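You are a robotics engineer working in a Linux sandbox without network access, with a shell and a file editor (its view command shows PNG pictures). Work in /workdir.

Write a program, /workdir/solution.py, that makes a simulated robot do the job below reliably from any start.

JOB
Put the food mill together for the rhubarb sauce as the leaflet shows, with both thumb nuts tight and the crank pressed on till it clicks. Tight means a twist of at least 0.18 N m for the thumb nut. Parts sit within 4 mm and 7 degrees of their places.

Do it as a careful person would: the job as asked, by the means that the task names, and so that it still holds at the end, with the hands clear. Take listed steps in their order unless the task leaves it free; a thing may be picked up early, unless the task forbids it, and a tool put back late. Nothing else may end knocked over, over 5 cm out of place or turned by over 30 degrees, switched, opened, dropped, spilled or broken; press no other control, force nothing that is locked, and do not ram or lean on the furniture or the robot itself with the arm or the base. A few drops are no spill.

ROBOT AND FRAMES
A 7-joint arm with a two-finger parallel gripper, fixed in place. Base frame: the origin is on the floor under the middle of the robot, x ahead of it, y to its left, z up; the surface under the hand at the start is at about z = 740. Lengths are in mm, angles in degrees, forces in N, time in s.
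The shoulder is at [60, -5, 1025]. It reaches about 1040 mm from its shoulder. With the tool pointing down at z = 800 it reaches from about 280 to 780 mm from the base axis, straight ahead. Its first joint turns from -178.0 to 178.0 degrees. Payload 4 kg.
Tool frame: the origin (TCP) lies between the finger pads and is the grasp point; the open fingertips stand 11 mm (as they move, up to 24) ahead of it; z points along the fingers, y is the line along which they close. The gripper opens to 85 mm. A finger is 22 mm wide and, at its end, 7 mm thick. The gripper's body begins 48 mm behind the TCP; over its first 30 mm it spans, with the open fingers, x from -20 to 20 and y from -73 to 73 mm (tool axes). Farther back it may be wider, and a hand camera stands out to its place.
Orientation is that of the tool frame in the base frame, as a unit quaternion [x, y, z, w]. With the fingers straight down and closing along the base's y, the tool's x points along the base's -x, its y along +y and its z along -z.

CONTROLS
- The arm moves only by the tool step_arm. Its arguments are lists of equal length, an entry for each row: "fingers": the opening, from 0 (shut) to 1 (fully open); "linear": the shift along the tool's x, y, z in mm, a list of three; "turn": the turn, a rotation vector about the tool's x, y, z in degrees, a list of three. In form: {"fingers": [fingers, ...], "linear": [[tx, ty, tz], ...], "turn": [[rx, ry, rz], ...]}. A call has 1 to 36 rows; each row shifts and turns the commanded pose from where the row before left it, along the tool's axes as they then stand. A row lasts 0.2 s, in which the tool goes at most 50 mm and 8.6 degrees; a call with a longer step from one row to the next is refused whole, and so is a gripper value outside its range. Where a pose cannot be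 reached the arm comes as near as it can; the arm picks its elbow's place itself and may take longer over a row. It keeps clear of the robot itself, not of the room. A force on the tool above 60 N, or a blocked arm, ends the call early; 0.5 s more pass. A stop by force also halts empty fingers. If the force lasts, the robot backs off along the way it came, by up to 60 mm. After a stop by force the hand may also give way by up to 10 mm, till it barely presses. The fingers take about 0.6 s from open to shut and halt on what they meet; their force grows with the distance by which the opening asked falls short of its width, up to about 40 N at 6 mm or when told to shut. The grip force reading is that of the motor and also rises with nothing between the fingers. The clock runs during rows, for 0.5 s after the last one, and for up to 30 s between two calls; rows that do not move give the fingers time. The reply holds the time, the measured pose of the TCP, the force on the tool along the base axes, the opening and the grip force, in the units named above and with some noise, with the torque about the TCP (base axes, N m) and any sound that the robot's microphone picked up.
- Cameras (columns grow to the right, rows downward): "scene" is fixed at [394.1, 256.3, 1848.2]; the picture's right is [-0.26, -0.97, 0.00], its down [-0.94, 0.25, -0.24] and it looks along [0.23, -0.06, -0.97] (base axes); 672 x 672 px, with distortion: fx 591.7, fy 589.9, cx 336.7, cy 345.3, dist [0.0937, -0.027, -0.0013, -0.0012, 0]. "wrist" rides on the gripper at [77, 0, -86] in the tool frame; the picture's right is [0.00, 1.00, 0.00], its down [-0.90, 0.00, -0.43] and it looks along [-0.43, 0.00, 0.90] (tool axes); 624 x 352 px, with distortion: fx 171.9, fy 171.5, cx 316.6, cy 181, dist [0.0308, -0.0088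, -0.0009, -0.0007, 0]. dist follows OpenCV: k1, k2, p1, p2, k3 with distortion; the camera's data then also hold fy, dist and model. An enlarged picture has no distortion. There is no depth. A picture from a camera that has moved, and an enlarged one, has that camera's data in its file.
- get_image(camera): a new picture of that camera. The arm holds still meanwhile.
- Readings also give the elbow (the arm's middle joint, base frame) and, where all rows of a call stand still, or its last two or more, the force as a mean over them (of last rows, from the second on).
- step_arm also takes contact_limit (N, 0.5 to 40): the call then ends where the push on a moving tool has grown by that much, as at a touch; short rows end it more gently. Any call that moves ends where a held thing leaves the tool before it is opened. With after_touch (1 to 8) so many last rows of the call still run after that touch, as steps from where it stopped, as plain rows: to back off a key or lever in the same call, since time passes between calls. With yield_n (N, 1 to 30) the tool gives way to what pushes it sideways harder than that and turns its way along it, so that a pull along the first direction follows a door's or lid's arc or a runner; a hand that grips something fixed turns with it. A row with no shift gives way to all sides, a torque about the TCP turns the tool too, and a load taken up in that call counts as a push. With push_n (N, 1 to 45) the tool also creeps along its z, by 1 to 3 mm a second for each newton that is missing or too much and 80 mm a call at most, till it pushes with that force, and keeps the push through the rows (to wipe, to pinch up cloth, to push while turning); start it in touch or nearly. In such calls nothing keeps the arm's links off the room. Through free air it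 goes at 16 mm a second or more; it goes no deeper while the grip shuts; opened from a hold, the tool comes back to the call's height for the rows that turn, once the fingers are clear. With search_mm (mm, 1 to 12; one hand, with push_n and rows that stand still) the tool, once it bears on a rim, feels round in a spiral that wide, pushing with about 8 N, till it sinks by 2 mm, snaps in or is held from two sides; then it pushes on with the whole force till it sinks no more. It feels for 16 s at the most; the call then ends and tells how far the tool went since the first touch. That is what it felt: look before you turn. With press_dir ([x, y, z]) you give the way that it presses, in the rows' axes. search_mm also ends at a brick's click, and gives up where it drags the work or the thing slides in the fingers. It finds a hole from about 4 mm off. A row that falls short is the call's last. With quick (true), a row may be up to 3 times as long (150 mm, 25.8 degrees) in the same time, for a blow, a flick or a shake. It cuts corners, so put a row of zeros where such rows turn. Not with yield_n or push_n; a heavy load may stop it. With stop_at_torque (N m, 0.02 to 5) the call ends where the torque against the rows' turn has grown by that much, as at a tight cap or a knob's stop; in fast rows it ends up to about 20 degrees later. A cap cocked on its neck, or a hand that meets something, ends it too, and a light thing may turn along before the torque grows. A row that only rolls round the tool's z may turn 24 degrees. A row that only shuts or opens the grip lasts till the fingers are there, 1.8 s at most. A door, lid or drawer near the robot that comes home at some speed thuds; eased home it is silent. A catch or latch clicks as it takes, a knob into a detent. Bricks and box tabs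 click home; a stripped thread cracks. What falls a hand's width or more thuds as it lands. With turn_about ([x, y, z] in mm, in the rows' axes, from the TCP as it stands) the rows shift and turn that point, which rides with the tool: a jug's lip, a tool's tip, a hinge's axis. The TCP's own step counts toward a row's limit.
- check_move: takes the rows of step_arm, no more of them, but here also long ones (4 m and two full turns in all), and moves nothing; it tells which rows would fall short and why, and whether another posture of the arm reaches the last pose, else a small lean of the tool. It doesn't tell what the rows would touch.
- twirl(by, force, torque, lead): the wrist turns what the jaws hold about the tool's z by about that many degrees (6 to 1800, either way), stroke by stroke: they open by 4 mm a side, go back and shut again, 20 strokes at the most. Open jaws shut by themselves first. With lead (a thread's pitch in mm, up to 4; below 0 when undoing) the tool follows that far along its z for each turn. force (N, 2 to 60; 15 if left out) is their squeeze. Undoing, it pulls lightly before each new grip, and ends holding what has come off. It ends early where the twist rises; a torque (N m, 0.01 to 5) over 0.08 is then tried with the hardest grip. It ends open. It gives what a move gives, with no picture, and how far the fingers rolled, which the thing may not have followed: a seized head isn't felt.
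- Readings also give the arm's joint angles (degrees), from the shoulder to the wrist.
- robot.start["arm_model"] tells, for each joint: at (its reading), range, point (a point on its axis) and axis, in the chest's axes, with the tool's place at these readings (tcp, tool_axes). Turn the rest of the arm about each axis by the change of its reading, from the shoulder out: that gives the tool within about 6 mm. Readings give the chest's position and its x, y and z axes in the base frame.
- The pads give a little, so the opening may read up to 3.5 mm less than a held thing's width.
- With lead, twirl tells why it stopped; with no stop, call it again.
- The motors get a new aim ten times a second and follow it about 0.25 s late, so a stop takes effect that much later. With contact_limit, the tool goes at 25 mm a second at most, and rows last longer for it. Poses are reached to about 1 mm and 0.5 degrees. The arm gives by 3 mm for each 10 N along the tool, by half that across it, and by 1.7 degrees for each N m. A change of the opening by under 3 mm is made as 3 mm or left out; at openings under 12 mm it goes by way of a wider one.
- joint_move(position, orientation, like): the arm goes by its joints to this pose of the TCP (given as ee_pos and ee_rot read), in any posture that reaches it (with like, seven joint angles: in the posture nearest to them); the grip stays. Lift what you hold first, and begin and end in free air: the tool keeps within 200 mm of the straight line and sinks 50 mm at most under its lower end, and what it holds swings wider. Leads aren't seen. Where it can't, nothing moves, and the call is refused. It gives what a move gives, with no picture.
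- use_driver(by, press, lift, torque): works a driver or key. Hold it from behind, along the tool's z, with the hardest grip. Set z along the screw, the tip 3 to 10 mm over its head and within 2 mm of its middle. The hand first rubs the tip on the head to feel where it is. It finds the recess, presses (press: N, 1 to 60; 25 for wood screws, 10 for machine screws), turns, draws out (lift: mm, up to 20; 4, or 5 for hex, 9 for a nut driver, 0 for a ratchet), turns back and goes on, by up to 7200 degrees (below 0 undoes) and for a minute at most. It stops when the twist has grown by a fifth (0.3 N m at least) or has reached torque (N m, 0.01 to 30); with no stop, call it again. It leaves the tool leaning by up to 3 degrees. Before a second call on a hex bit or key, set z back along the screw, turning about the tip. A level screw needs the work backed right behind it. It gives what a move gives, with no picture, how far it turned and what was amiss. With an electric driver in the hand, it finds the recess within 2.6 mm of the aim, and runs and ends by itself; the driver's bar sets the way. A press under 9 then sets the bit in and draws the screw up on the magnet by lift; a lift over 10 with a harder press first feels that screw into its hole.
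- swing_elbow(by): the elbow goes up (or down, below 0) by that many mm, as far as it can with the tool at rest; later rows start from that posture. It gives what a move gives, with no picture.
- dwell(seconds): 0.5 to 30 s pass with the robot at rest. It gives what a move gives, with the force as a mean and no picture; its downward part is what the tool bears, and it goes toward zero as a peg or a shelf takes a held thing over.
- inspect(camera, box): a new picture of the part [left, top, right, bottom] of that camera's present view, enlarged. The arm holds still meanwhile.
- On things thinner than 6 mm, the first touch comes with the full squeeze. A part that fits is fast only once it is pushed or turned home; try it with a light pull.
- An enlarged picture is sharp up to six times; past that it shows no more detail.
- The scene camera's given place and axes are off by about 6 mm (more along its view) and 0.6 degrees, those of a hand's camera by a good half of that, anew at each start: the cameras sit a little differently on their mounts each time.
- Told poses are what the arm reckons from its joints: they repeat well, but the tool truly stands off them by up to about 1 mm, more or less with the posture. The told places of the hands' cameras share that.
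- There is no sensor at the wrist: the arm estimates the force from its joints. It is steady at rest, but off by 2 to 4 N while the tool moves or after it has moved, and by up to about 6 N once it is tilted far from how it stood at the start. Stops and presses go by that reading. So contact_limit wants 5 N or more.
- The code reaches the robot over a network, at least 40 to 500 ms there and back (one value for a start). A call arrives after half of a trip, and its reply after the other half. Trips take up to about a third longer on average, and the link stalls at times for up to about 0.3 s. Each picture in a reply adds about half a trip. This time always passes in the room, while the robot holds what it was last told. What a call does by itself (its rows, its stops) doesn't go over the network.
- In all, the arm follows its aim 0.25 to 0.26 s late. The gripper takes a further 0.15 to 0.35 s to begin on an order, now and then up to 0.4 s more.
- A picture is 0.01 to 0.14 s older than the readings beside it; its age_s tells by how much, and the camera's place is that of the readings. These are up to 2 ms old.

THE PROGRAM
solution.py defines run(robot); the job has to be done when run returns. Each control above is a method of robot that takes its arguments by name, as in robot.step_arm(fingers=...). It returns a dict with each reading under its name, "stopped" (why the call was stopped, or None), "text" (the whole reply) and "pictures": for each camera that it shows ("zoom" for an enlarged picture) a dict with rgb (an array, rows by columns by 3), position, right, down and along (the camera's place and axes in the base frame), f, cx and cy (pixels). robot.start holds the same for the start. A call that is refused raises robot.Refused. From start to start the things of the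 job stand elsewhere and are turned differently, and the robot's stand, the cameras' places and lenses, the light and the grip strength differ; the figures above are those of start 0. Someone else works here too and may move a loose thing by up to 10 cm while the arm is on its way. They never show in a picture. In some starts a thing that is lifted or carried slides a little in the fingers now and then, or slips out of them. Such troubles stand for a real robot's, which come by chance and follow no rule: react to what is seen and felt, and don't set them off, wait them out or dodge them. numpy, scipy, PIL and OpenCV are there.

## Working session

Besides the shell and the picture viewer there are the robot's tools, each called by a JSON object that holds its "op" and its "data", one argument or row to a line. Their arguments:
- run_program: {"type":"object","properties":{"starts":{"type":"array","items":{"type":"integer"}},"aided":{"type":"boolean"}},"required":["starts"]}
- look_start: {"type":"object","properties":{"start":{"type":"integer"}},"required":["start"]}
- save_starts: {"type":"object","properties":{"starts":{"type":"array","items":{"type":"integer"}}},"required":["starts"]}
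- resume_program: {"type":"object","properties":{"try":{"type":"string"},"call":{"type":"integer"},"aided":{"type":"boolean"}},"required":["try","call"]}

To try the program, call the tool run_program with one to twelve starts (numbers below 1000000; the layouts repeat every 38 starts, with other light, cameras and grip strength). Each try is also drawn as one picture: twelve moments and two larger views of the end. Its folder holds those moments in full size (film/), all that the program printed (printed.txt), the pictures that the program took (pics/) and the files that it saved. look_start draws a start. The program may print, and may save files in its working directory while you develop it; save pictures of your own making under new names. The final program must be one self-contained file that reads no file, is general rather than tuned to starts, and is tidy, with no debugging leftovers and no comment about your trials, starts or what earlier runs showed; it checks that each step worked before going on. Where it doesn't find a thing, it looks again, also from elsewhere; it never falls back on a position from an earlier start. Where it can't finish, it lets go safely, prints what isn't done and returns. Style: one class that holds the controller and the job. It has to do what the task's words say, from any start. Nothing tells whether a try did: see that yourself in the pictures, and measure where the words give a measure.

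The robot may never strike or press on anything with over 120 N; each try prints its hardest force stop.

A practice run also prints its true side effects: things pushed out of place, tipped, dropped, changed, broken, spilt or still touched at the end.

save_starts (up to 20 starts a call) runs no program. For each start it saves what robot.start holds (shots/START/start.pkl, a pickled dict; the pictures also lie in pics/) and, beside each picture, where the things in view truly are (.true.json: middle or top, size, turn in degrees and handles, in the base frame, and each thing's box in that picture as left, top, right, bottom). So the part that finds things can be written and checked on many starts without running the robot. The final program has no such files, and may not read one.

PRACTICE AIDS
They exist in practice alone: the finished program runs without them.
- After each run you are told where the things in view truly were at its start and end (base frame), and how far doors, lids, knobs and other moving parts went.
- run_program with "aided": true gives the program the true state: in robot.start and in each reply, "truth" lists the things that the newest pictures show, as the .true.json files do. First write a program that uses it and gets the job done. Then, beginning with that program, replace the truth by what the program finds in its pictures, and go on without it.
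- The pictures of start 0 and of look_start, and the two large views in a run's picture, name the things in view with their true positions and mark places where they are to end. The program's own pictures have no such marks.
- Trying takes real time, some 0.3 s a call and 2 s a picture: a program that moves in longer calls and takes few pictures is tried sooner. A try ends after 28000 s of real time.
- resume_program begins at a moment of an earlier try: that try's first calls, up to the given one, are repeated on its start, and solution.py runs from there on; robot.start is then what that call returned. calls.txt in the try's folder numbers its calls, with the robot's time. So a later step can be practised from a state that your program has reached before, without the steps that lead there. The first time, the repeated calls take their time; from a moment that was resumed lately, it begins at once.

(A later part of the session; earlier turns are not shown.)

{"op": "run_program", "data": {
  "starts": [175,176,177,178,179,190,191,192,193,194,195,196],
  "aided": true
}}

```text
start 175: the program ran to its end; ended at 1852 s after 983 calls; force stops 0; side effects: none; picture: runs/050_start175/film.png
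truly, at the start (base frame, mm): mill stand middle [666.0, 156.0, 755.0], turned -83.0 degrees; mill leg middle [540.0, 310.0, 790.0], turned 90.0 degrees; mill leg middle [590.0, 310.0, 790.0], turned 90.0 degrees; mill leg middle [640.0, 310.0, 790.0], turned 90.0 degrees; sauce bowl middle [561.0, 532.0, 771.0], turned 175.0 degrees; mill pan middle [750.0, 488.0, 784.0], turned -120.0 degrees; sieve disc middle [522.0, -243.0, 759.0], turned 174.0 degrees; mill paddle middle [571.0, -13.0, 793.0], turned -174.0 degrees; mill spring middle [600.0, -144.0, 759.0], turned 112.0 degrees; mill bridge middle [782.0, -132.0, 759.0], turned -89.0 degrees; thumb nut middle [510.0, -108.0, 755.0], turned -74.0 degrees; thumb nut middle [716.0, -263.0, 756.0], turned 75.0 degrees; mill crank middle [728.0, -62.0, 760.0], turned -59.0 degrees; mill parts board middle [662.0, -134.0, 750.0], turned -89.0 degrees
truly, at the end (base frame, mm): mill stand middle [666.0, 156.0, 755.0], turned -83.0 degrees; mill leg middle [623.0, 211.0, 794.0], turned -136.0 degrees; mill leg middle [639.0, 92.0, 794.0], turned 1.0 degrees; sauce bowl middle [667.0, 157.0, 775.0], turned 37.0 degrees; mill pan middle [675.0, 157.0, 861.0], turned -83.0 degrees; sieve disc middle [667.0, 157.0, 840.0], turned -176.0 degrees; mill paddle middle [667.0, 156.0, 877.0], turned 97.0 degrees; mill spring middle [667.0, 155.0, 871.0], turned 114.0 degrees; mill bridge middle [667.0, 156.0, 886.0], turned 97.0 degrees; thumb nut middle [676.0, 83.0, 897.0], turned -86.0 degrees; thumb nut middle [657.0, 230.0, 897.0], turned 34.0 degrees; mill crank middle [670.0, 134.0, 928.0], turned -83.0 degrees
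801 Setback: stopped in row 7: the held thing left the tool; the commanded pose is now the mea
859 Setback: stopped in row 15: the held thing left the tool; the commanded pose is now the me
983 The food mill is put together.

start 176: the program ran to its end; ended at 1586 s after 825 calls; force stops 0; side effects: none; picture: runs/050_start176/film.png
truly, at the start (base frame, mm): mill stand middle [545.0, 200.0, 755.0], turned 112.0 degrees; mill leg middle [509.0, 365.0, 790.0], turned 89.0 degrees; mill leg middle [559.0, 364.0, 790.0], turned 89.0 degrees; mill leg middle [609.0, 363.0, 790.0], turned 89.0 degrees; sauce bowl middle [513.0, 564.0, 771.0], turned 2.0 degrees; mill pan middle [692.0, 604.0, 783.0], turned -77.0 degrees; sieve disc middle [643.0, -60.0, 759.0], turned 15.0 degrees; mill paddle middle [482.0, -16.0, 793.0], turned 179.0 degrees; mill spring middle [567.0, -18.0, 759.0], turned 167.0 degrees; mill bridge middle [728.0, -92.0, 759.0], turned -92.0 degrees; thumb nut middle [629.0, -177.0, 756.0], turned 97.0 degrees; thumb nut middle [560.0, -176.0, 756.0], turned 88.0 degrees; mill crank middle [542.0, -240.0, 756.0], turned 173.0 degrees; mill parts board middle [608.0, -88.0, 750.0], turned -92.0 degrees
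truly, at the end (base frame, mm): mill stand middle [545.0, 200.0, 755.0], turned 112.0 degrees; mill leg middle [480.0, 174.0, 794.0], turned -1.0 degrees; mill leg middle [555.0, 270.0, 794.0], turned 8.0 degrees; sauce bowl middle [546.0, 200.0, 775.0], turned -179.0 degrees; mill pan middle [547.0, 209.0, 861.0], turned -8.0 degrees; sieve disc middle [544.0, 201.0, 840.0], turned 99.0 degrees; mill paddle middle [545.0, 201.0, 877.0], turned -7.0 degrees; mill spring middle [545.0, 200.0, 871.0], turned -116.0 degrees; mill bridge middle [545.0, 200.0, 886.0], turned 173.0 degrees; thumb nut middle [472.0, 210.0, 897.0], turned 169.0 degrees; thumb nut middle [619.0, 190.0, 897.0], turned 162.0 degrees; mill crank middle [567.0, 198.0, 928.0], turned -8.0 degrees
825 The food mill is put together.

start 177: the program ran to its end; ended at 1709 s after 895 calls; force stops 0; side effects: none; picture: runs/050_start177/film.png
truly, at the start (base frame, mm): mill stand middle [481.0, 257.0, 755.0], turned 95.0 degrees; mill leg middle [389.0, 471.0, 790.0], turned 94.0 degrees; mill leg middle [439.0, 475.0, 790.0], turned 94.0 degrees; mill leg middle [489.0, 479.0, 790.0], turned 94.0 degrees; sauce bowl middle [343.0, 640.0, 771.0], turned 147.0 degrees; mill pan middle [556.0, 624.0, 784.0], turned -86.0 degrees; sieve disc middle [495.0, 53.0, 759.0], turned -145.0 degrees; mill paddle middle [369.0, 35.0, 794.0], turned -34.0 degrees; mill spring middle [583.0, -75.0, 759.0], turned -136.0 degrees; mill bridge middle [611.0, 8.0, 759.0], turned -84.0 degrees; thumb nut middle [552.0, -128.0, 756.0], turned -149.0 degrees; thumb nut middle [420.0, -110.0, 755.0], turned 122.0 degrees; mill crank middle [419.0, -56.0, 760.0], turned -3.0 degrees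; mill parts board middle [492.0, -6.0, 750.0], turned -84.0 degrees
truly, at the end (base frame, mm): mill stand middle [482.0, 257.0, 755.0], turned 95.0 degrees; mill leg middle [412.0, 251.0, 794.0], turned 35.0 degrees; mill leg middle [511.0, 320.0, 794.0], turned 23.0 degrees; sauce bowl middle [482.0, 257.0, 775.0], turned 81.0 degrees; mill pan middle [473.0, 256.0, 861.0], turned 95.0 degrees; sieve disc middle [480.0, 256.0, 840.0], turned 139.0 degrees; mill paddle middle [480.0, 257.0, 877.0], turned 96.0 degrees; mill spring middle [480.0, 258.0, 871.0], turned 147.0 degrees; mill bridge middle [480.0, 258.0, 886.0], turned -85.0 degrees; thumb nut middle [487.0, 183.0, 897.0], turned 173.0 degrees; thumb nut middle [475.0, 331.0, 897.0], turned -170.0 degrees; mill crank middle [481.0, 235.0, 928.0], turned -86.0 degrees
383 Setback: the spring slid in the fingers as it was lifted
895 The food mill is put together.

start 178: the program ran to its end; ended at 1610 s after 930 calls; force stops 0; side effects: none; picture: runs/050_start178/film.png
truly, at the start (base frame, mm): mill stand middle [628.0, 203.0, 755.0], turned -77.0 degrees; mill leg middle [421.0, 394.0, 790.0], turned 88.0 degrees; mill leg middle [471.0, 393.0, 790.0], turned 88.0 degrees; mill leg middle [521.0, 391.0, 790.0], turned 88.0 degrees; sauce bowl middle [400.0, 538.0, 771.0], turned -146.0 degrees; mill pan middle [638.0, 606.0, 784.0], turned 23.0 degrees; sieve disc middle [603.0, -12.0, 759.0], turned 2.0 degrees; mill paddle middle [438.0, 34.0, 793.0], turned -174.0 degrees; mill spring middle [618.0, -173.0, 759.0], turned -131.0 degrees; mill bridge middle [682.0, -56.0, 759.0], turned -85.0 degrees; thumb nut middle [691.0, -170.0, 756.0], turned 118.0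 degrees; thumb nut middle [437.0, -182.0, 756.0], turned 140.0 degrees; mill crank middle [518.0, -38.0, 760.0], turned 75.0 degrees; mill parts board middle [562.0, -66.0, 750.0], turned -85.0 degrees; mill pan board middle [534.0, 490.0, 751.0], turned -92.0 degrees; food mill leaflet middle [861.0, 102.0, 873.0], turned -92.0 degrees
truly, at the end (base frame, mm): mill stand middle [628.0, 203.0, 755.0], turned -77.0 degrees; mill leg middle [608.0, 136.0, 794.0], turned 6.0 degrees; mill leg middle [580.0, 254.0, 794.0], turned -151.0 degrees; sauce bowl middle [628.0, 202.0, 775.0], turned 59.0 degrees; mill pan middle [622.0, 209.0, 861.0], turned 44.0 degrees; sieve disc middle [628.0, 203.0, 840.0], turned 136.0 degrees; mill paddle middle [628.0, 203.0, 877.0], turned -136.0 degrees; mill spring middle [628.0, 203.0, 871.0], turned 5.0 degrees; mill bridge middle [628.0, 203.0, 886.0], turned -136.0 degrees; thumb nut middle [574.0, 152.0, 897.0], turned 72.0 degrees; thumb nut middle [682.0, 254.0, 897.0], turned -115.0 degrees; mill crank middle [643.0, 218.0, 928.0], turned 45.0 degrees
249 Setback: stopped in row 4: the held thing left the tool; the commanded pose is now the mea
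496 Setback: the thumb nut is no longer where it was
930 The food mill is put together.

start 179: the program ran to its end; ended at 1780 s after 1014 calls; force stops 0; side effects: none; picture: runs/050_start179/film.png
truly, at the start (base frame, mm): mill stand middle [724.0, 244.0, 755.0], turned 3.0 degrees; mill leg middle [520.0, 435.0, 790.0], turned 84.0 degrees; mill leg middle [570.0, 430.0, 790.0], turned 84.0 degrees; mill leg middle [619.0, 425.0, 790.0], turned 84.0 degrees; sauce bowl middle [539.0, 587.0, 771.0], turned 4.0 degrees; mill pan middle [743.0, 642.0, 784.0], turned 95.0 degrees; sieve disc middle [680.0, 65.0, 759.0], turned 90.0 degrees; mill paddle middle [490.0, 133.0, 792.0], turned -62.0 degrees; mill spring middle [813.0, -170.0, 751.0], turned 157.0 degrees; mill bridge middle [770.0, -5.0, 759.0], turned -90.0 degrees; thumb nut middle [547.0, -166.0, 748.0], turned -85.0 degrees; thumb nut middle [488.0, -85.0, 751.0], turned 168.0 degrees; mill crank middle [690.0, -34.0, 760.0], turned -157.0 degrees; mill parts board middle [650.0, -5.0, 750.0], turned -90.0 degrees; mill pan board middle [639.0, 523.0, 751.0], turned -96.0 degrees
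truly, at the end (base frame, mm): mill stand middle [724.0, 244.0, 755.0], turned 3.0 degrees; mill leg middle [720.0, 314.0, 794.0], turned 21.0 degrees; mill leg middle [666.0, 205.0, 794.0], turned -177.0 degrees; sauce bowl middle [723.0, 244.0, 775.0], turned -100.0 degrees; mill pan middle [723.0, 252.0, 861.0], turned 3.0 degrees; sieve disc middle [723.0, 245.0, 840.0], turned 96.0 degrees; mill paddle middle [724.0, 245.0, 877.0], turned 179.0 degrees; mill spring middle [723.0, 246.0, 871.0], turned 123.0 degrees; mill bridge middle [724.0, 245.0, 886.0], turned 3.0 degrees; thumb nut middle [798.0, 248.0, 897.0], turned -22.0 degrees; thumb nut middle [650.0, 240.0, 897.0], turned -50.0 degrees; mill crank middle [746.0, 246.0, 928.0], turned 1.0 degrees
361 Setback: the sieve disc did not go in
1014 The food mill is put together.

start 190: the program ran to its end; ended at 2037 s after 925 calls; force stops 0; side effects: none; picture: runs/050_start190/film.png
truly, at the start (base frame, mm): mill stand middle [734.0, 162.0, 755.0], turned -92.0 degrees; mill leg middle [526.0, 347.0, 790.0], turned 84.0 degrees; mill leg middle [576.0, 342.0, 790.0], turned 84.0 degrees; mill leg middle [626.0, 337.0, 790.0], turned 84.0 degrees; sauce bowl middle [517.0, 523.0, 771.0], turned 29.0 degrees; mill pan middle [759.0, 547.0, 784.0], turned 53.0 degrees; sieve disc middle [690.0, -50.0, 759.0], turned 91.0 degrees; mill paddle middle [554.0, -12.0, 793.0], turned 118.0 degrees; mill spring middle [608.0, -191.0, 759.0], turned 10.0 degrees; mill bridge middle [780.0, -118.0, 759.0], turned -89.0 degrees; thumb nut middle [604.0, -243.0, 756.0], turned -78.0 degrees; thumb nut middle [744.0, -269.0, 752.0], turned 175.0 degrees; mill crank middle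 [532.0, -276.0, 757.0], turned -179.0 degrees; mill parts board middle [660.0, -120.0, 750.0], turned -89.0 degrees
truly, at the end (base frame, mm): mill stand middle [734.0, 162.0, 755.0], turned -92.0 degrees; mill leg middle [700.0, 223.0, 794.0], turned -147.0 degrees; mill leg middle [697.0, 102.0, 794.0], turned -169.0 degrees; sauce bowl middle [734.0, 161.0, 775.0], turned -102.0 degrees; mill pan middle [729.0, 169.0, 861.0], turned 28.0 degrees; sieve disc middle [734.0, 162.0, 840.0], turned 44.0 degrees; mill paddle middle [735.0, 163.0, 877.0], turned 25.0 degrees; mill spring middle [735.0, 164.0, 871.0], turned -6.0 degrees; mill bridge middle [734.0, 162.0, 886.0], turned 28.0 degrees; thumb nut middle [798.0, 196.0, 897.0], turned -56.0 degrees; thumb nut middle [668.0, 126.0, 897.0], turned -71.0 degrees; mill crank middle [754.0, 173.0, 928.0], turned 29.0 degrees
925 The food mill is put together.

start 191: the program ran to its end; ended at 1697 s after 1040 calls; force stops 0; side effects: none; picture: runs/050_start191/film.png
truly, at the start (base frame, mm): mill stand middle [624.0, 215.0, 755.0], turned 95.0 degrees; mill leg middle [544.0, 389.0, 790.0], turned 95.0 degrees; mill leg middle [594.0, 393.0, 790.0], turned 95.0 degrees; mill leg middle [644.0, 398.0, 790.0], turned 95.0 degrees; sauce bowl middle [525.0, 545.0, 771.0], turned 170.0 degrees; mill pan middle [713.0, 588.0, 784.0], turned 11.0 degrees; sieve disc middle [681.0, -218.0, 758.0], turned -178.0 degrees; mill paddle middle [515.0, 61.0, 793.0], turned 0.0 degrees; mill spring middle [569.0, -201.0, 759.0], turned -95.0 degrees; mill bridge middle [770.0, -70.0, 759.0], turned -90.0 degrees; thumb nut middle [610.0, -193.0, 756.0], turned -109.0 degrees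; thumb nut middle [585.0, -141.0, 756.0], turned -119.0 degrees; mill crank middle [484.0, -101.0, 756.0], turned 89.0 degrees; mill parts board middle [650.0, -70.0, 750.0], turned -90.0 degrees
truly, at the end (base frame, mm): mill stand middle [624.0, 215.0, 755.0], turned 95.0 degrees; mill leg middle [555.0, 208.0, 794.0], turned 7.0 degrees; mill leg middle [654.0, 278.0, 794.0], turned 23.0 degrees; sauce bowl middle [626.0, 217.0, 775.0], turned 78.0 degrees; mill pan middle [615.0, 214.0, 861.0], turned 95.0 degrees; sieve disc middle [623.0, 215.0, 840.0], turned 89.0 degrees; mill paddle middle [624.0, 215.0, 877.0], turned 92.0 degrees; mill spring middle [624.0, 216.0, 871.0], turned 121.0 degrees; mill bridge middle [624.0, 215.0, 886.0], turned -86.0 degrees; thumb nut middle [617.0, 288.0, 897.0], turned -136.0 degrees; thumb nut middle [630.0, 141.0, 897.0], turned -159.0 degrees; mill crank middle [623.0, 237.0, 928.0], turned 93.0 degrees
44 Setback: the views of the sieve disc do not agree
422 Setback: stopped in row 7: the held thing left the tool; the commanded pose is now the mea
498 Setback: stopped in row 6: the held thing left the tool; the commanded pose is now the mea
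1040 The food mill is put together.

start 192: the program ran to its end; ended at 1621 s after 1007 calls; force stops 0; side effects: none; picture: runs/050_start192/film.png
truly, at the start (base frame, mm): mill stand middle [692.0, 153.0, 755.0], turned -166.0 degrees; mill leg middle [543.0, 373.0, 790.0], turned 86.0 degrees; mill leg middle [592.0, 370.0, 790.0], turned 86.0 degrees; mill leg middle [642.0, 367.0, 790.0], turned 86.0 degrees; sauce bowl middle [531.0, 518.0, 771.0], turned -89.0 degrees; mill pan middle [709.0, 544.0, 784.0], turned -157.0 degrees; sieve disc middle [680.0, -50.0, 759.0], turned 90.0 degrees; mill paddle middle [531.0, -23.0, 793.0], turned -13.0 degrees; mill spring middle [467.0, -125.0, 749.0], turned -99.0 degrees; mill bridge middle [770.0, -120.0, 759.0], turned -90.0 degrees; thumb nut middle [538.0, -268.0, 748.0], turned 121.0 degrees; thumb nut middle [562.0, -189.0, 756.0], turned -13.0 degrees; mill crank middle [672.0, -231.0, 760.0], turned -107.0 degrees
truly, at the end (base frame, mm): mill stand middle [692.0, 153.0, 755.0], turned -166.0 degrees; mill leg middle [710.0, 85.0, 794.0], turned -22.0 degrees; mill leg middle [625.0, 172.0, 794.0], turned -6.0 degrees; mill leg middle [742.0, 202.0, 794.0], turned 69.0 degrees; sauce bowl middle [693.0, 154.0, 775.0], turned -149.0 degrees; mill pan middle [694.0, 144.0, 861.0], turned -166.0 degrees; sieve disc middle [693.0, 153.0, 840.0], turned 17.0 degrees; mill paddle middle [693.0, 153.0, 877.0], turned 14.0 degrees; mill spring middle [692.0, 154.0, 871.0], turned 0.0 degrees; mill bridge middle [693.0, 153.0, 886.0], turned -166.0 degrees; thumb nut middle [764.0, 171.0, 897.0], turned 107.0 degrees; thumb nut middle [621.0, 134.0, 897.0], turned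 -68.0 degrees; mill crank middle [714.0, 160.0, 928.0], turned 16.0 degrees
168 Setback: stopped in row 4: the held thing left the tool; the commanded pose is now the mea
410 Setback: the spring is no longer where it was
753 Setback: the thumb nut slid in the fingers on its way
1007 The food mill is put together.

start 193: the program ran to its end; ended at 1993 s after 994 calls; force stops 0; side effects: none; picture: runs/050_start193/film.png
truly, at the start (base frame, mm): mill stand middle [630.0, 151.0, 755.0], turned 3.0 degrees; mill leg middle [454.0, 320.0, 790.0], turned 87.0 degrees; mill leg middle [504.0, 317.0, 790.0], turned 87.0 degrees; mill leg middle [554.0, 314.0, 790.0], turned 87.0 degrees; sauce bowl middle [464.0, 485.0, 771.0], turned -16.0 degrees; mill pan middle [666.0, 495.0, 784.0], turned 133.0 degrees; sieve disc middle [580.0, -50.0, 759.0], turned 90.0 degrees; mill paddle middle [415.0, -33.0, 793.0], turned -7.0 degrees; mill spring middle [635.0, -241.0, 759.0], turned -173.0 degrees; mill bridge middle [670.0, -120.0, 759.0], turned -90.0 degrees; thumb nut middle [620.0, -150.0, 756.0], turned 131.0 degrees; thumb nut middle [386.0, -112.0, 749.0], turned 176.0 degrees; mill crank middle [501.0, -145.0, 760.0], turned -51.0 degrees; mill parts board middle [550.0, -120.0, 750.0], turned -90.0 degrees
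truly, at the end (base frame, mm): mill stand middle [630.0, 151.0, 755.0], turned 3.0 degrees; mill leg middle [626.0, 221.0, 794.0], turned 175.0 degrees; mill leg middle [571.0, 113.0, 794.0], turned -178.0 degrees; sauce bowl middle [630.0, 151.0, 775.0], turned -174.0 degrees; mill pan middle [629.0, 160.0, 861.0], turned 3.0 degrees; sieve disc middle [629.0, 151.0, 840.0], turned -170.0 degrees; mill paddle middle [631.0, 151.0, 878.0], turned -166.0 degrees; mill spring middle [630.0, 152.0, 871.0], turned -59.0 degrees; mill bridge middle [630.0, 151.0, 886.0], turned -178.0 degrees; thumb nut middle [704.0, 155.0, 897.0], turned 85.0 degrees; thumb nut middle [556.0, 148.0, 897.0], turned -24.0 degrees; mill crank middle [655.0, 152.0, 927.0], turned 2.0 degrees
487 Setback: the thumb nut did not go in
703 Setback: the thumb nut is no longer where it was
994 The food mill is put together.

start 194: the program ran to its end; ended at 1319 s after 827 calls; force stops 0; side effects: none; picture: runs/050_start194/film.png
truly, at the start (base frame, mm): mill stand middle [443.0, 270.0, 755.0], turned -2.0 degrees; mill leg middle [392.0, 428.0, 790.0], turned 89.0 degrees; mill leg middle [442.0, 427.0, 790.0], turned 89.0 degrees; mill leg middle [492.0, 425.0, 790.0], turned 89.0 degrees; sauce bowl middle [413.0, 601.0, 771.0], turned 83.0 degrees; mill pan middle [617.0, 620.0, 784.0], turned -144.0 degrees; sieve disc middle [513.0, 96.0, 759.0], turned 129.0 degrees; mill paddle middle [373.0, 78.0, 793.0], turned 125.0 degrees; mill spring middle [629.0, 114.0, 759.0], turned -115.0 degrees; mill bridge middle [622.0, -18.0, 759.0], turned -88.0 degrees; thumb nut middle [509.0, -150.0, 756.0], turned 54.0 degrees; thumb nut middle [490.0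, -52.0, 756.0], turned 59.0 degrees; mill crank middle [339.0, -56.0, 756.0], turned 62.0 degrees; mill parts board middle [502.0, -22.0, 750.0], turned -88.0 degrees; food mill leaflet middle [821.0, 186.0, 873.0], turned -95.0 degrees; mill pan board middle [504.0, 525.0, 751.0], turned -91.0 degrees
truly, at the end (base frame, mm): mill stand middle [443.0, 270.0, 755.0], turned -2.0 degrees; mill leg middle [382.0, 237.0, 794.0], turned 5.0 degrees; mill leg middle [445.0, 340.0, 794.0], turned 43.0 degrees; sauce bowl middle [443.0, 269.0, 775.0], turned -154.0 degrees; mill pan middle [451.0, 266.0, 861.0], turned -122.0 degrees; sieve disc middle [444.0, 269.0, 840.0], turned 95.0 degrees; mill paddle middle [445.0, 270.0, 878.0], turned 57.0 degrees; mill spring middle [446.0, 269.0, 871.0], turned -147.0 degrees; mill bridge middle [444.0, 270.0, 886.0], turned -122.0 degrees; thumb nut middle [405.0, 207.0, 897.0], turned 47.0 degrees; thumb nut middle [483.0, 333.0, 897.0], turned 37.0 degrees; mill crank middle [457.0, 290.0, 927.0], turned 58.0 degrees
827 The food mill is put together.

start 195: the program ran to its end; ended at 1989 s after 1153 calls; force stops 0; side effects: none; picture: runs/050_start195/film.png
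truly, at the start (base frame, mm): mill stand middle [546.0, 133.0, 755.0], turned -9.0 degrees; mill leg middle [458.0, 318.0, 790.0], turned 98.0 degrees; mill leg middle [508.0, 325.0, 790.0], turned 98.0 degrees; mill leg middle [557.0, 331.0, 790.0], turned 98.0 degrees; sauce bowl middle [427.0, 454.0, 771.0], turned 117.0 degrees; mill pan middle [660.0, 540.0, 784.0], turned -144.0 degrees; sieve disc middle [552.0, -35.0, 759.0], turned 168.0 degrees; mill paddle middle [385.0, -70.0, 788.0], turned 17.0 degrees; mill spring middle [413.0, -205.0, 759.0], turned -41.0 degrees; mill bridge middle [684.0, -121.0, 759.0], turned -89.0 degrees; thumb nut middle [534.0, -267.0, 751.0], turned -120.0 degrees; thumb nut middle [591.0, -113.0, 756.0], turned -68.0 degrees; mill crank middle [611.0, -275.0, 751.0], turned 17.0 degrees; mill parts board middle [564.0, -124.0, 750.0], turned -89.0 degrees; food mill leaflet middle [895.0, 58.0, 873.0], turned -87.0 degrees
truly, at the end (base frame, mm): mill stand middle [546.0, 133.0, 755.0], turned -9.0 degrees; mill leg middle [481.0, 107.0, 794.0], turned 13.0 degrees; mill leg middle [601.0, 89.0, 794.0], turned 3.0 degrees; mill leg middle [557.0, 202.0, 794.0], turned 10.0 degrees; sauce bowl middle [546.0, 132.0, 775.0], turned -75.0 degrees; mill pan middle [553.0, 128.0, 861.0], turned -129.0 degrees; sieve disc middle [546.0, 134.0, 840.0], turned 134.0 degrees; mill paddle middle [546.0, 134.0, 877.0], turned 52.0 degrees; mill spring middle [546.0, 134.0, 871.0], turned -79.0 degrees; mill bridge middle [547.0, 134.0, 886.0], turned -129.0 degrees; thumb nut middle [593.0, 191.0, 897.0], turned -49.0 degrees; thumb nut middle [500.0, 76.0, 897.0], turned -107.0 degrees; mill crank middle [560.0, 152.0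, 928.0], turned 51.0 degrees
250 Setback: stopped in row 7: the held thing left the tool; the commanded pose is now the mea
707 Setback: the thumb nut slid in the fingers on its way
944 Setback: stopped in row 10: the held thing left the tool; the commanded pose is now the me
1003 Setback: stopped in row 7: the held thing left the tool; the commanded pose is now the mea
1061 Setback: stopped in row 11: the held thing left the tool; the commanded pose is now the me
1153 The food mill is put together.

start 196: the program ran to its end; ended at 1543 s after 899 calls; force stops 0; side effects: none; picture: runs/050_start196/film.png
truly, at the start (base frame, mm): mill stand middle [583.0, 104.0, 755.0], turned -97.0 degrees; mill leg middle [481.0, 275.0, 790.0], turned 94.0 degrees; mill leg middle [531.0, 279.0, 790.0], turned 94.0 degrees; mill leg middle [581.0, 283.0, 790.0], turned 94.0 degrees; sauce bowl middle [436.0, 408.0, 771.0], turned 41.0 degrees; mill pan middle [678.0, 378.0, 784.0], turned 100.0 degrees; sieve disc middle [594.0, -60.0, 759.0], turned 163.0 degrees; mill paddle middle [543.0, -268.0, 793.0], turned 95.0 degrees; mill spring middle [464.0, -109.0, 759.0], turned 62.0 degrees; mill bridge middle [720.0, -170.0, 759.0], turned -90.0 degrees; thumb nut middle [458.0, -292.0, 755.0], turned 66.0 degrees; thumb nut middle [620.0, -318.0, 748.0], turned -65.0 degrees; mill crank middle [604.0, -186.0, 760.0], turned -148.0 degrees; mill parts board middle [600.0, -170.0, 750.0], turned -90.0 degrees
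truly, at the end (base frame, mm): mill stand middle [583.0, 104.0, 755.0], turned -97.0 degrees; mill leg middle [541.0, 49.0, 795.0], turned -139.0 degrees; mill leg middle [555.0, 169.0, 794.0], turned -146.0 degrees; sauce bowl middle [583.0, 103.0, 775.0], turned 14.0 degrees; mill pan middle [579.0, 112.0, 861.0], turned 23.0 degrees; sieve disc middle [582.0, 106.0, 840.0], turned -85.0 degrees; mill paddle middle [583.0, 106.0, 878.0], turned -161.0 degrees; mill spring middle [584.0, 107.0, 871.0], turned 166.0 degrees; mill bridge middle [583.0, 106.0, 886.0], turned -157.0 degrees; thumb nut middle [651.0, 133.0, 897.0], turned 155.0 degrees; thumb nut middle [514.0, 76.0, 897.0], turned 104.0 degrees; mill crank middle [604.0, 115.0, 927.0], turned 24.0 degrees
806 Setback: the crank is not in the fingers
899 The food mill is put together.
```

```bash
cd /workdir && tail -32 runs/050_start193/log.txt | grep -v "swing" | sed -e 's/q\[[^]]*\]//' -e 's/moved \[[^]]*\] //' | cut -c1-140 | tail -22; ls runs/050_start193/film | tail -3
```

```text
  #963 insert t1941 p[628.3,151.2,962.3] F[0.0,-0.5,0.9] w21.8 g38.7 
  #964 insert t1942 p[627.7,151.1,953.5] F[-0.1,-0.4,0.8] w21.8 g38.9  cont=8
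  #965 feel_in t1946 p[628.3,151.5,939.5] F[-0.4,-0.4,4.7] w21.8 g38.9  cont=7
  #966 set_fingers t1948 p[628.1,151.5,939.6] F[-0.8,-0.6,1.2] w34.0 g0.1 
  #967 rise t1950 p[628.1,151.4,969.2] F[0.5,-0.5,0.4] w34.0 g0.0 
  ~970 truth new mill crank [651.0, 152.0, 929.0] 2.0 0
@973 measure crank share 0.82 at [650.4 152.1 928.4] tilt 0.6 yaw 2.1  err [-0.6  0.1 -0.6] ttilt 0 tyaw 2
  #974 set_fingers t1961 p[560.0,129.9,1025.0] F[-0.2,0.5,1.4] w0.0 g31.3 
  #977 press t1969 p[628.3,151.2,956.2] F[-0.5,1.3,1.5] w0.0 g31.0  cont=8
  #978 press t1970 p[628.5,151.1,954.8] F[0.0,0.9,0.4] w0.0 g31.1 
  #979 press t1971 p[628.4,151.1,954.0] F[-0.4,0.6,2.9] w0.0 g28.8 
  #980 press t1972 p[628.8,151.8,954.3] F[-0.5,0.4,5.6] w0.0 g28.9 
  #981 press t1973 p[628.4,151.9,954.2] F[-0.6,0.7,8.8] w0.0 g29.0 
  #982 press t1974 p[628.9,151.3,954.2] F[-1.8,1.1,11.5] w0.0 g29.3 
  #983 press t1975 p[628.9,151.1,953.9] F[-1.4,1.1,13.9] w0.0 g29.0 
  #984 press t1976 p[628.8,151.4,953.8] F[-1.6,0.6,16.7] w0.0 g29.1 
  #985 press t1978 p[629.3,151.4,953.8] F[-1.8,0.6,18.7] w0.0 g28.7 
  #986 press t1979 p[629.2,151.6,953.7] F[-1.9,0.1,21.4] w0.0 g28.9 
  #987 press t1980 p[628.8,152.0,953.2] F[-0.9,-0.6,24.1] w0.0 g29.3 
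  #988 press t1981 p[628.5,151.3,952.6] F[-0.5,0.3,26.7] w0.0 g29.1  heard: snap
  #989 rise t1983 p[626.1,150.5,974.5] F[-0.6,0.6,1.0] w0.0 g31.3 
The food mill is put together.
09_1380s.png
10_1699s.png
11_1993s.png
```

View /workdir/runs/050_start193/film.png

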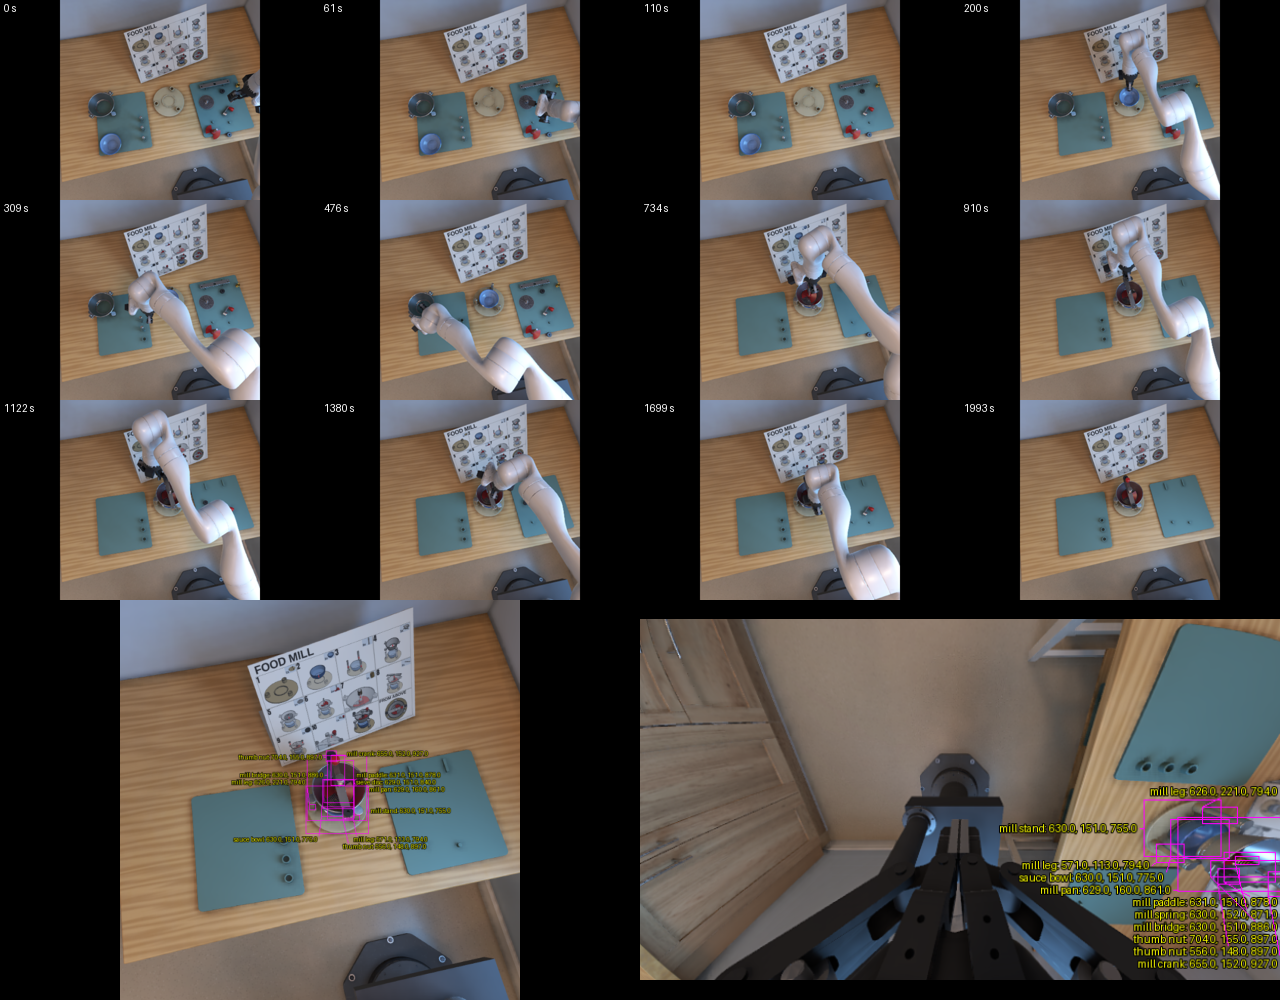

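```bash
cd /workdir && ls && wc -l src/*.py && cat build.sh && ls runs | tail -15
```

```text
__pycache__
bak
build.sh
dev
mont.py
pics
runs
shots
show.py
solution.py
src
start0
t.png
  147 src/a_head.py
  109 src/b_shape.py
  145 src/c_parts.py
  262 src/d_vision.py
  134 src/e_grips.py
  132 src/f_find.py
  983 src/g_mill.py
 1912 total
#!/bin/bash
# usage: build.sh [state first last]
cd /workdir; cat src/*.py dev/tail.py > solution.py
if [ -n "$1" ]; then echo "RESUME=('$1',$2,$3)" >> solution.py; else echo "RESUME=None" >> solution.py; fi
python -m py_compile solution.py
049_start172
049_start173
049_start174
050_start175
050_start176
050_start177
050_start178
050_start179
050_start190
050_start191
050_start192
050_start193
050_start194
050_start195
050_start196
```

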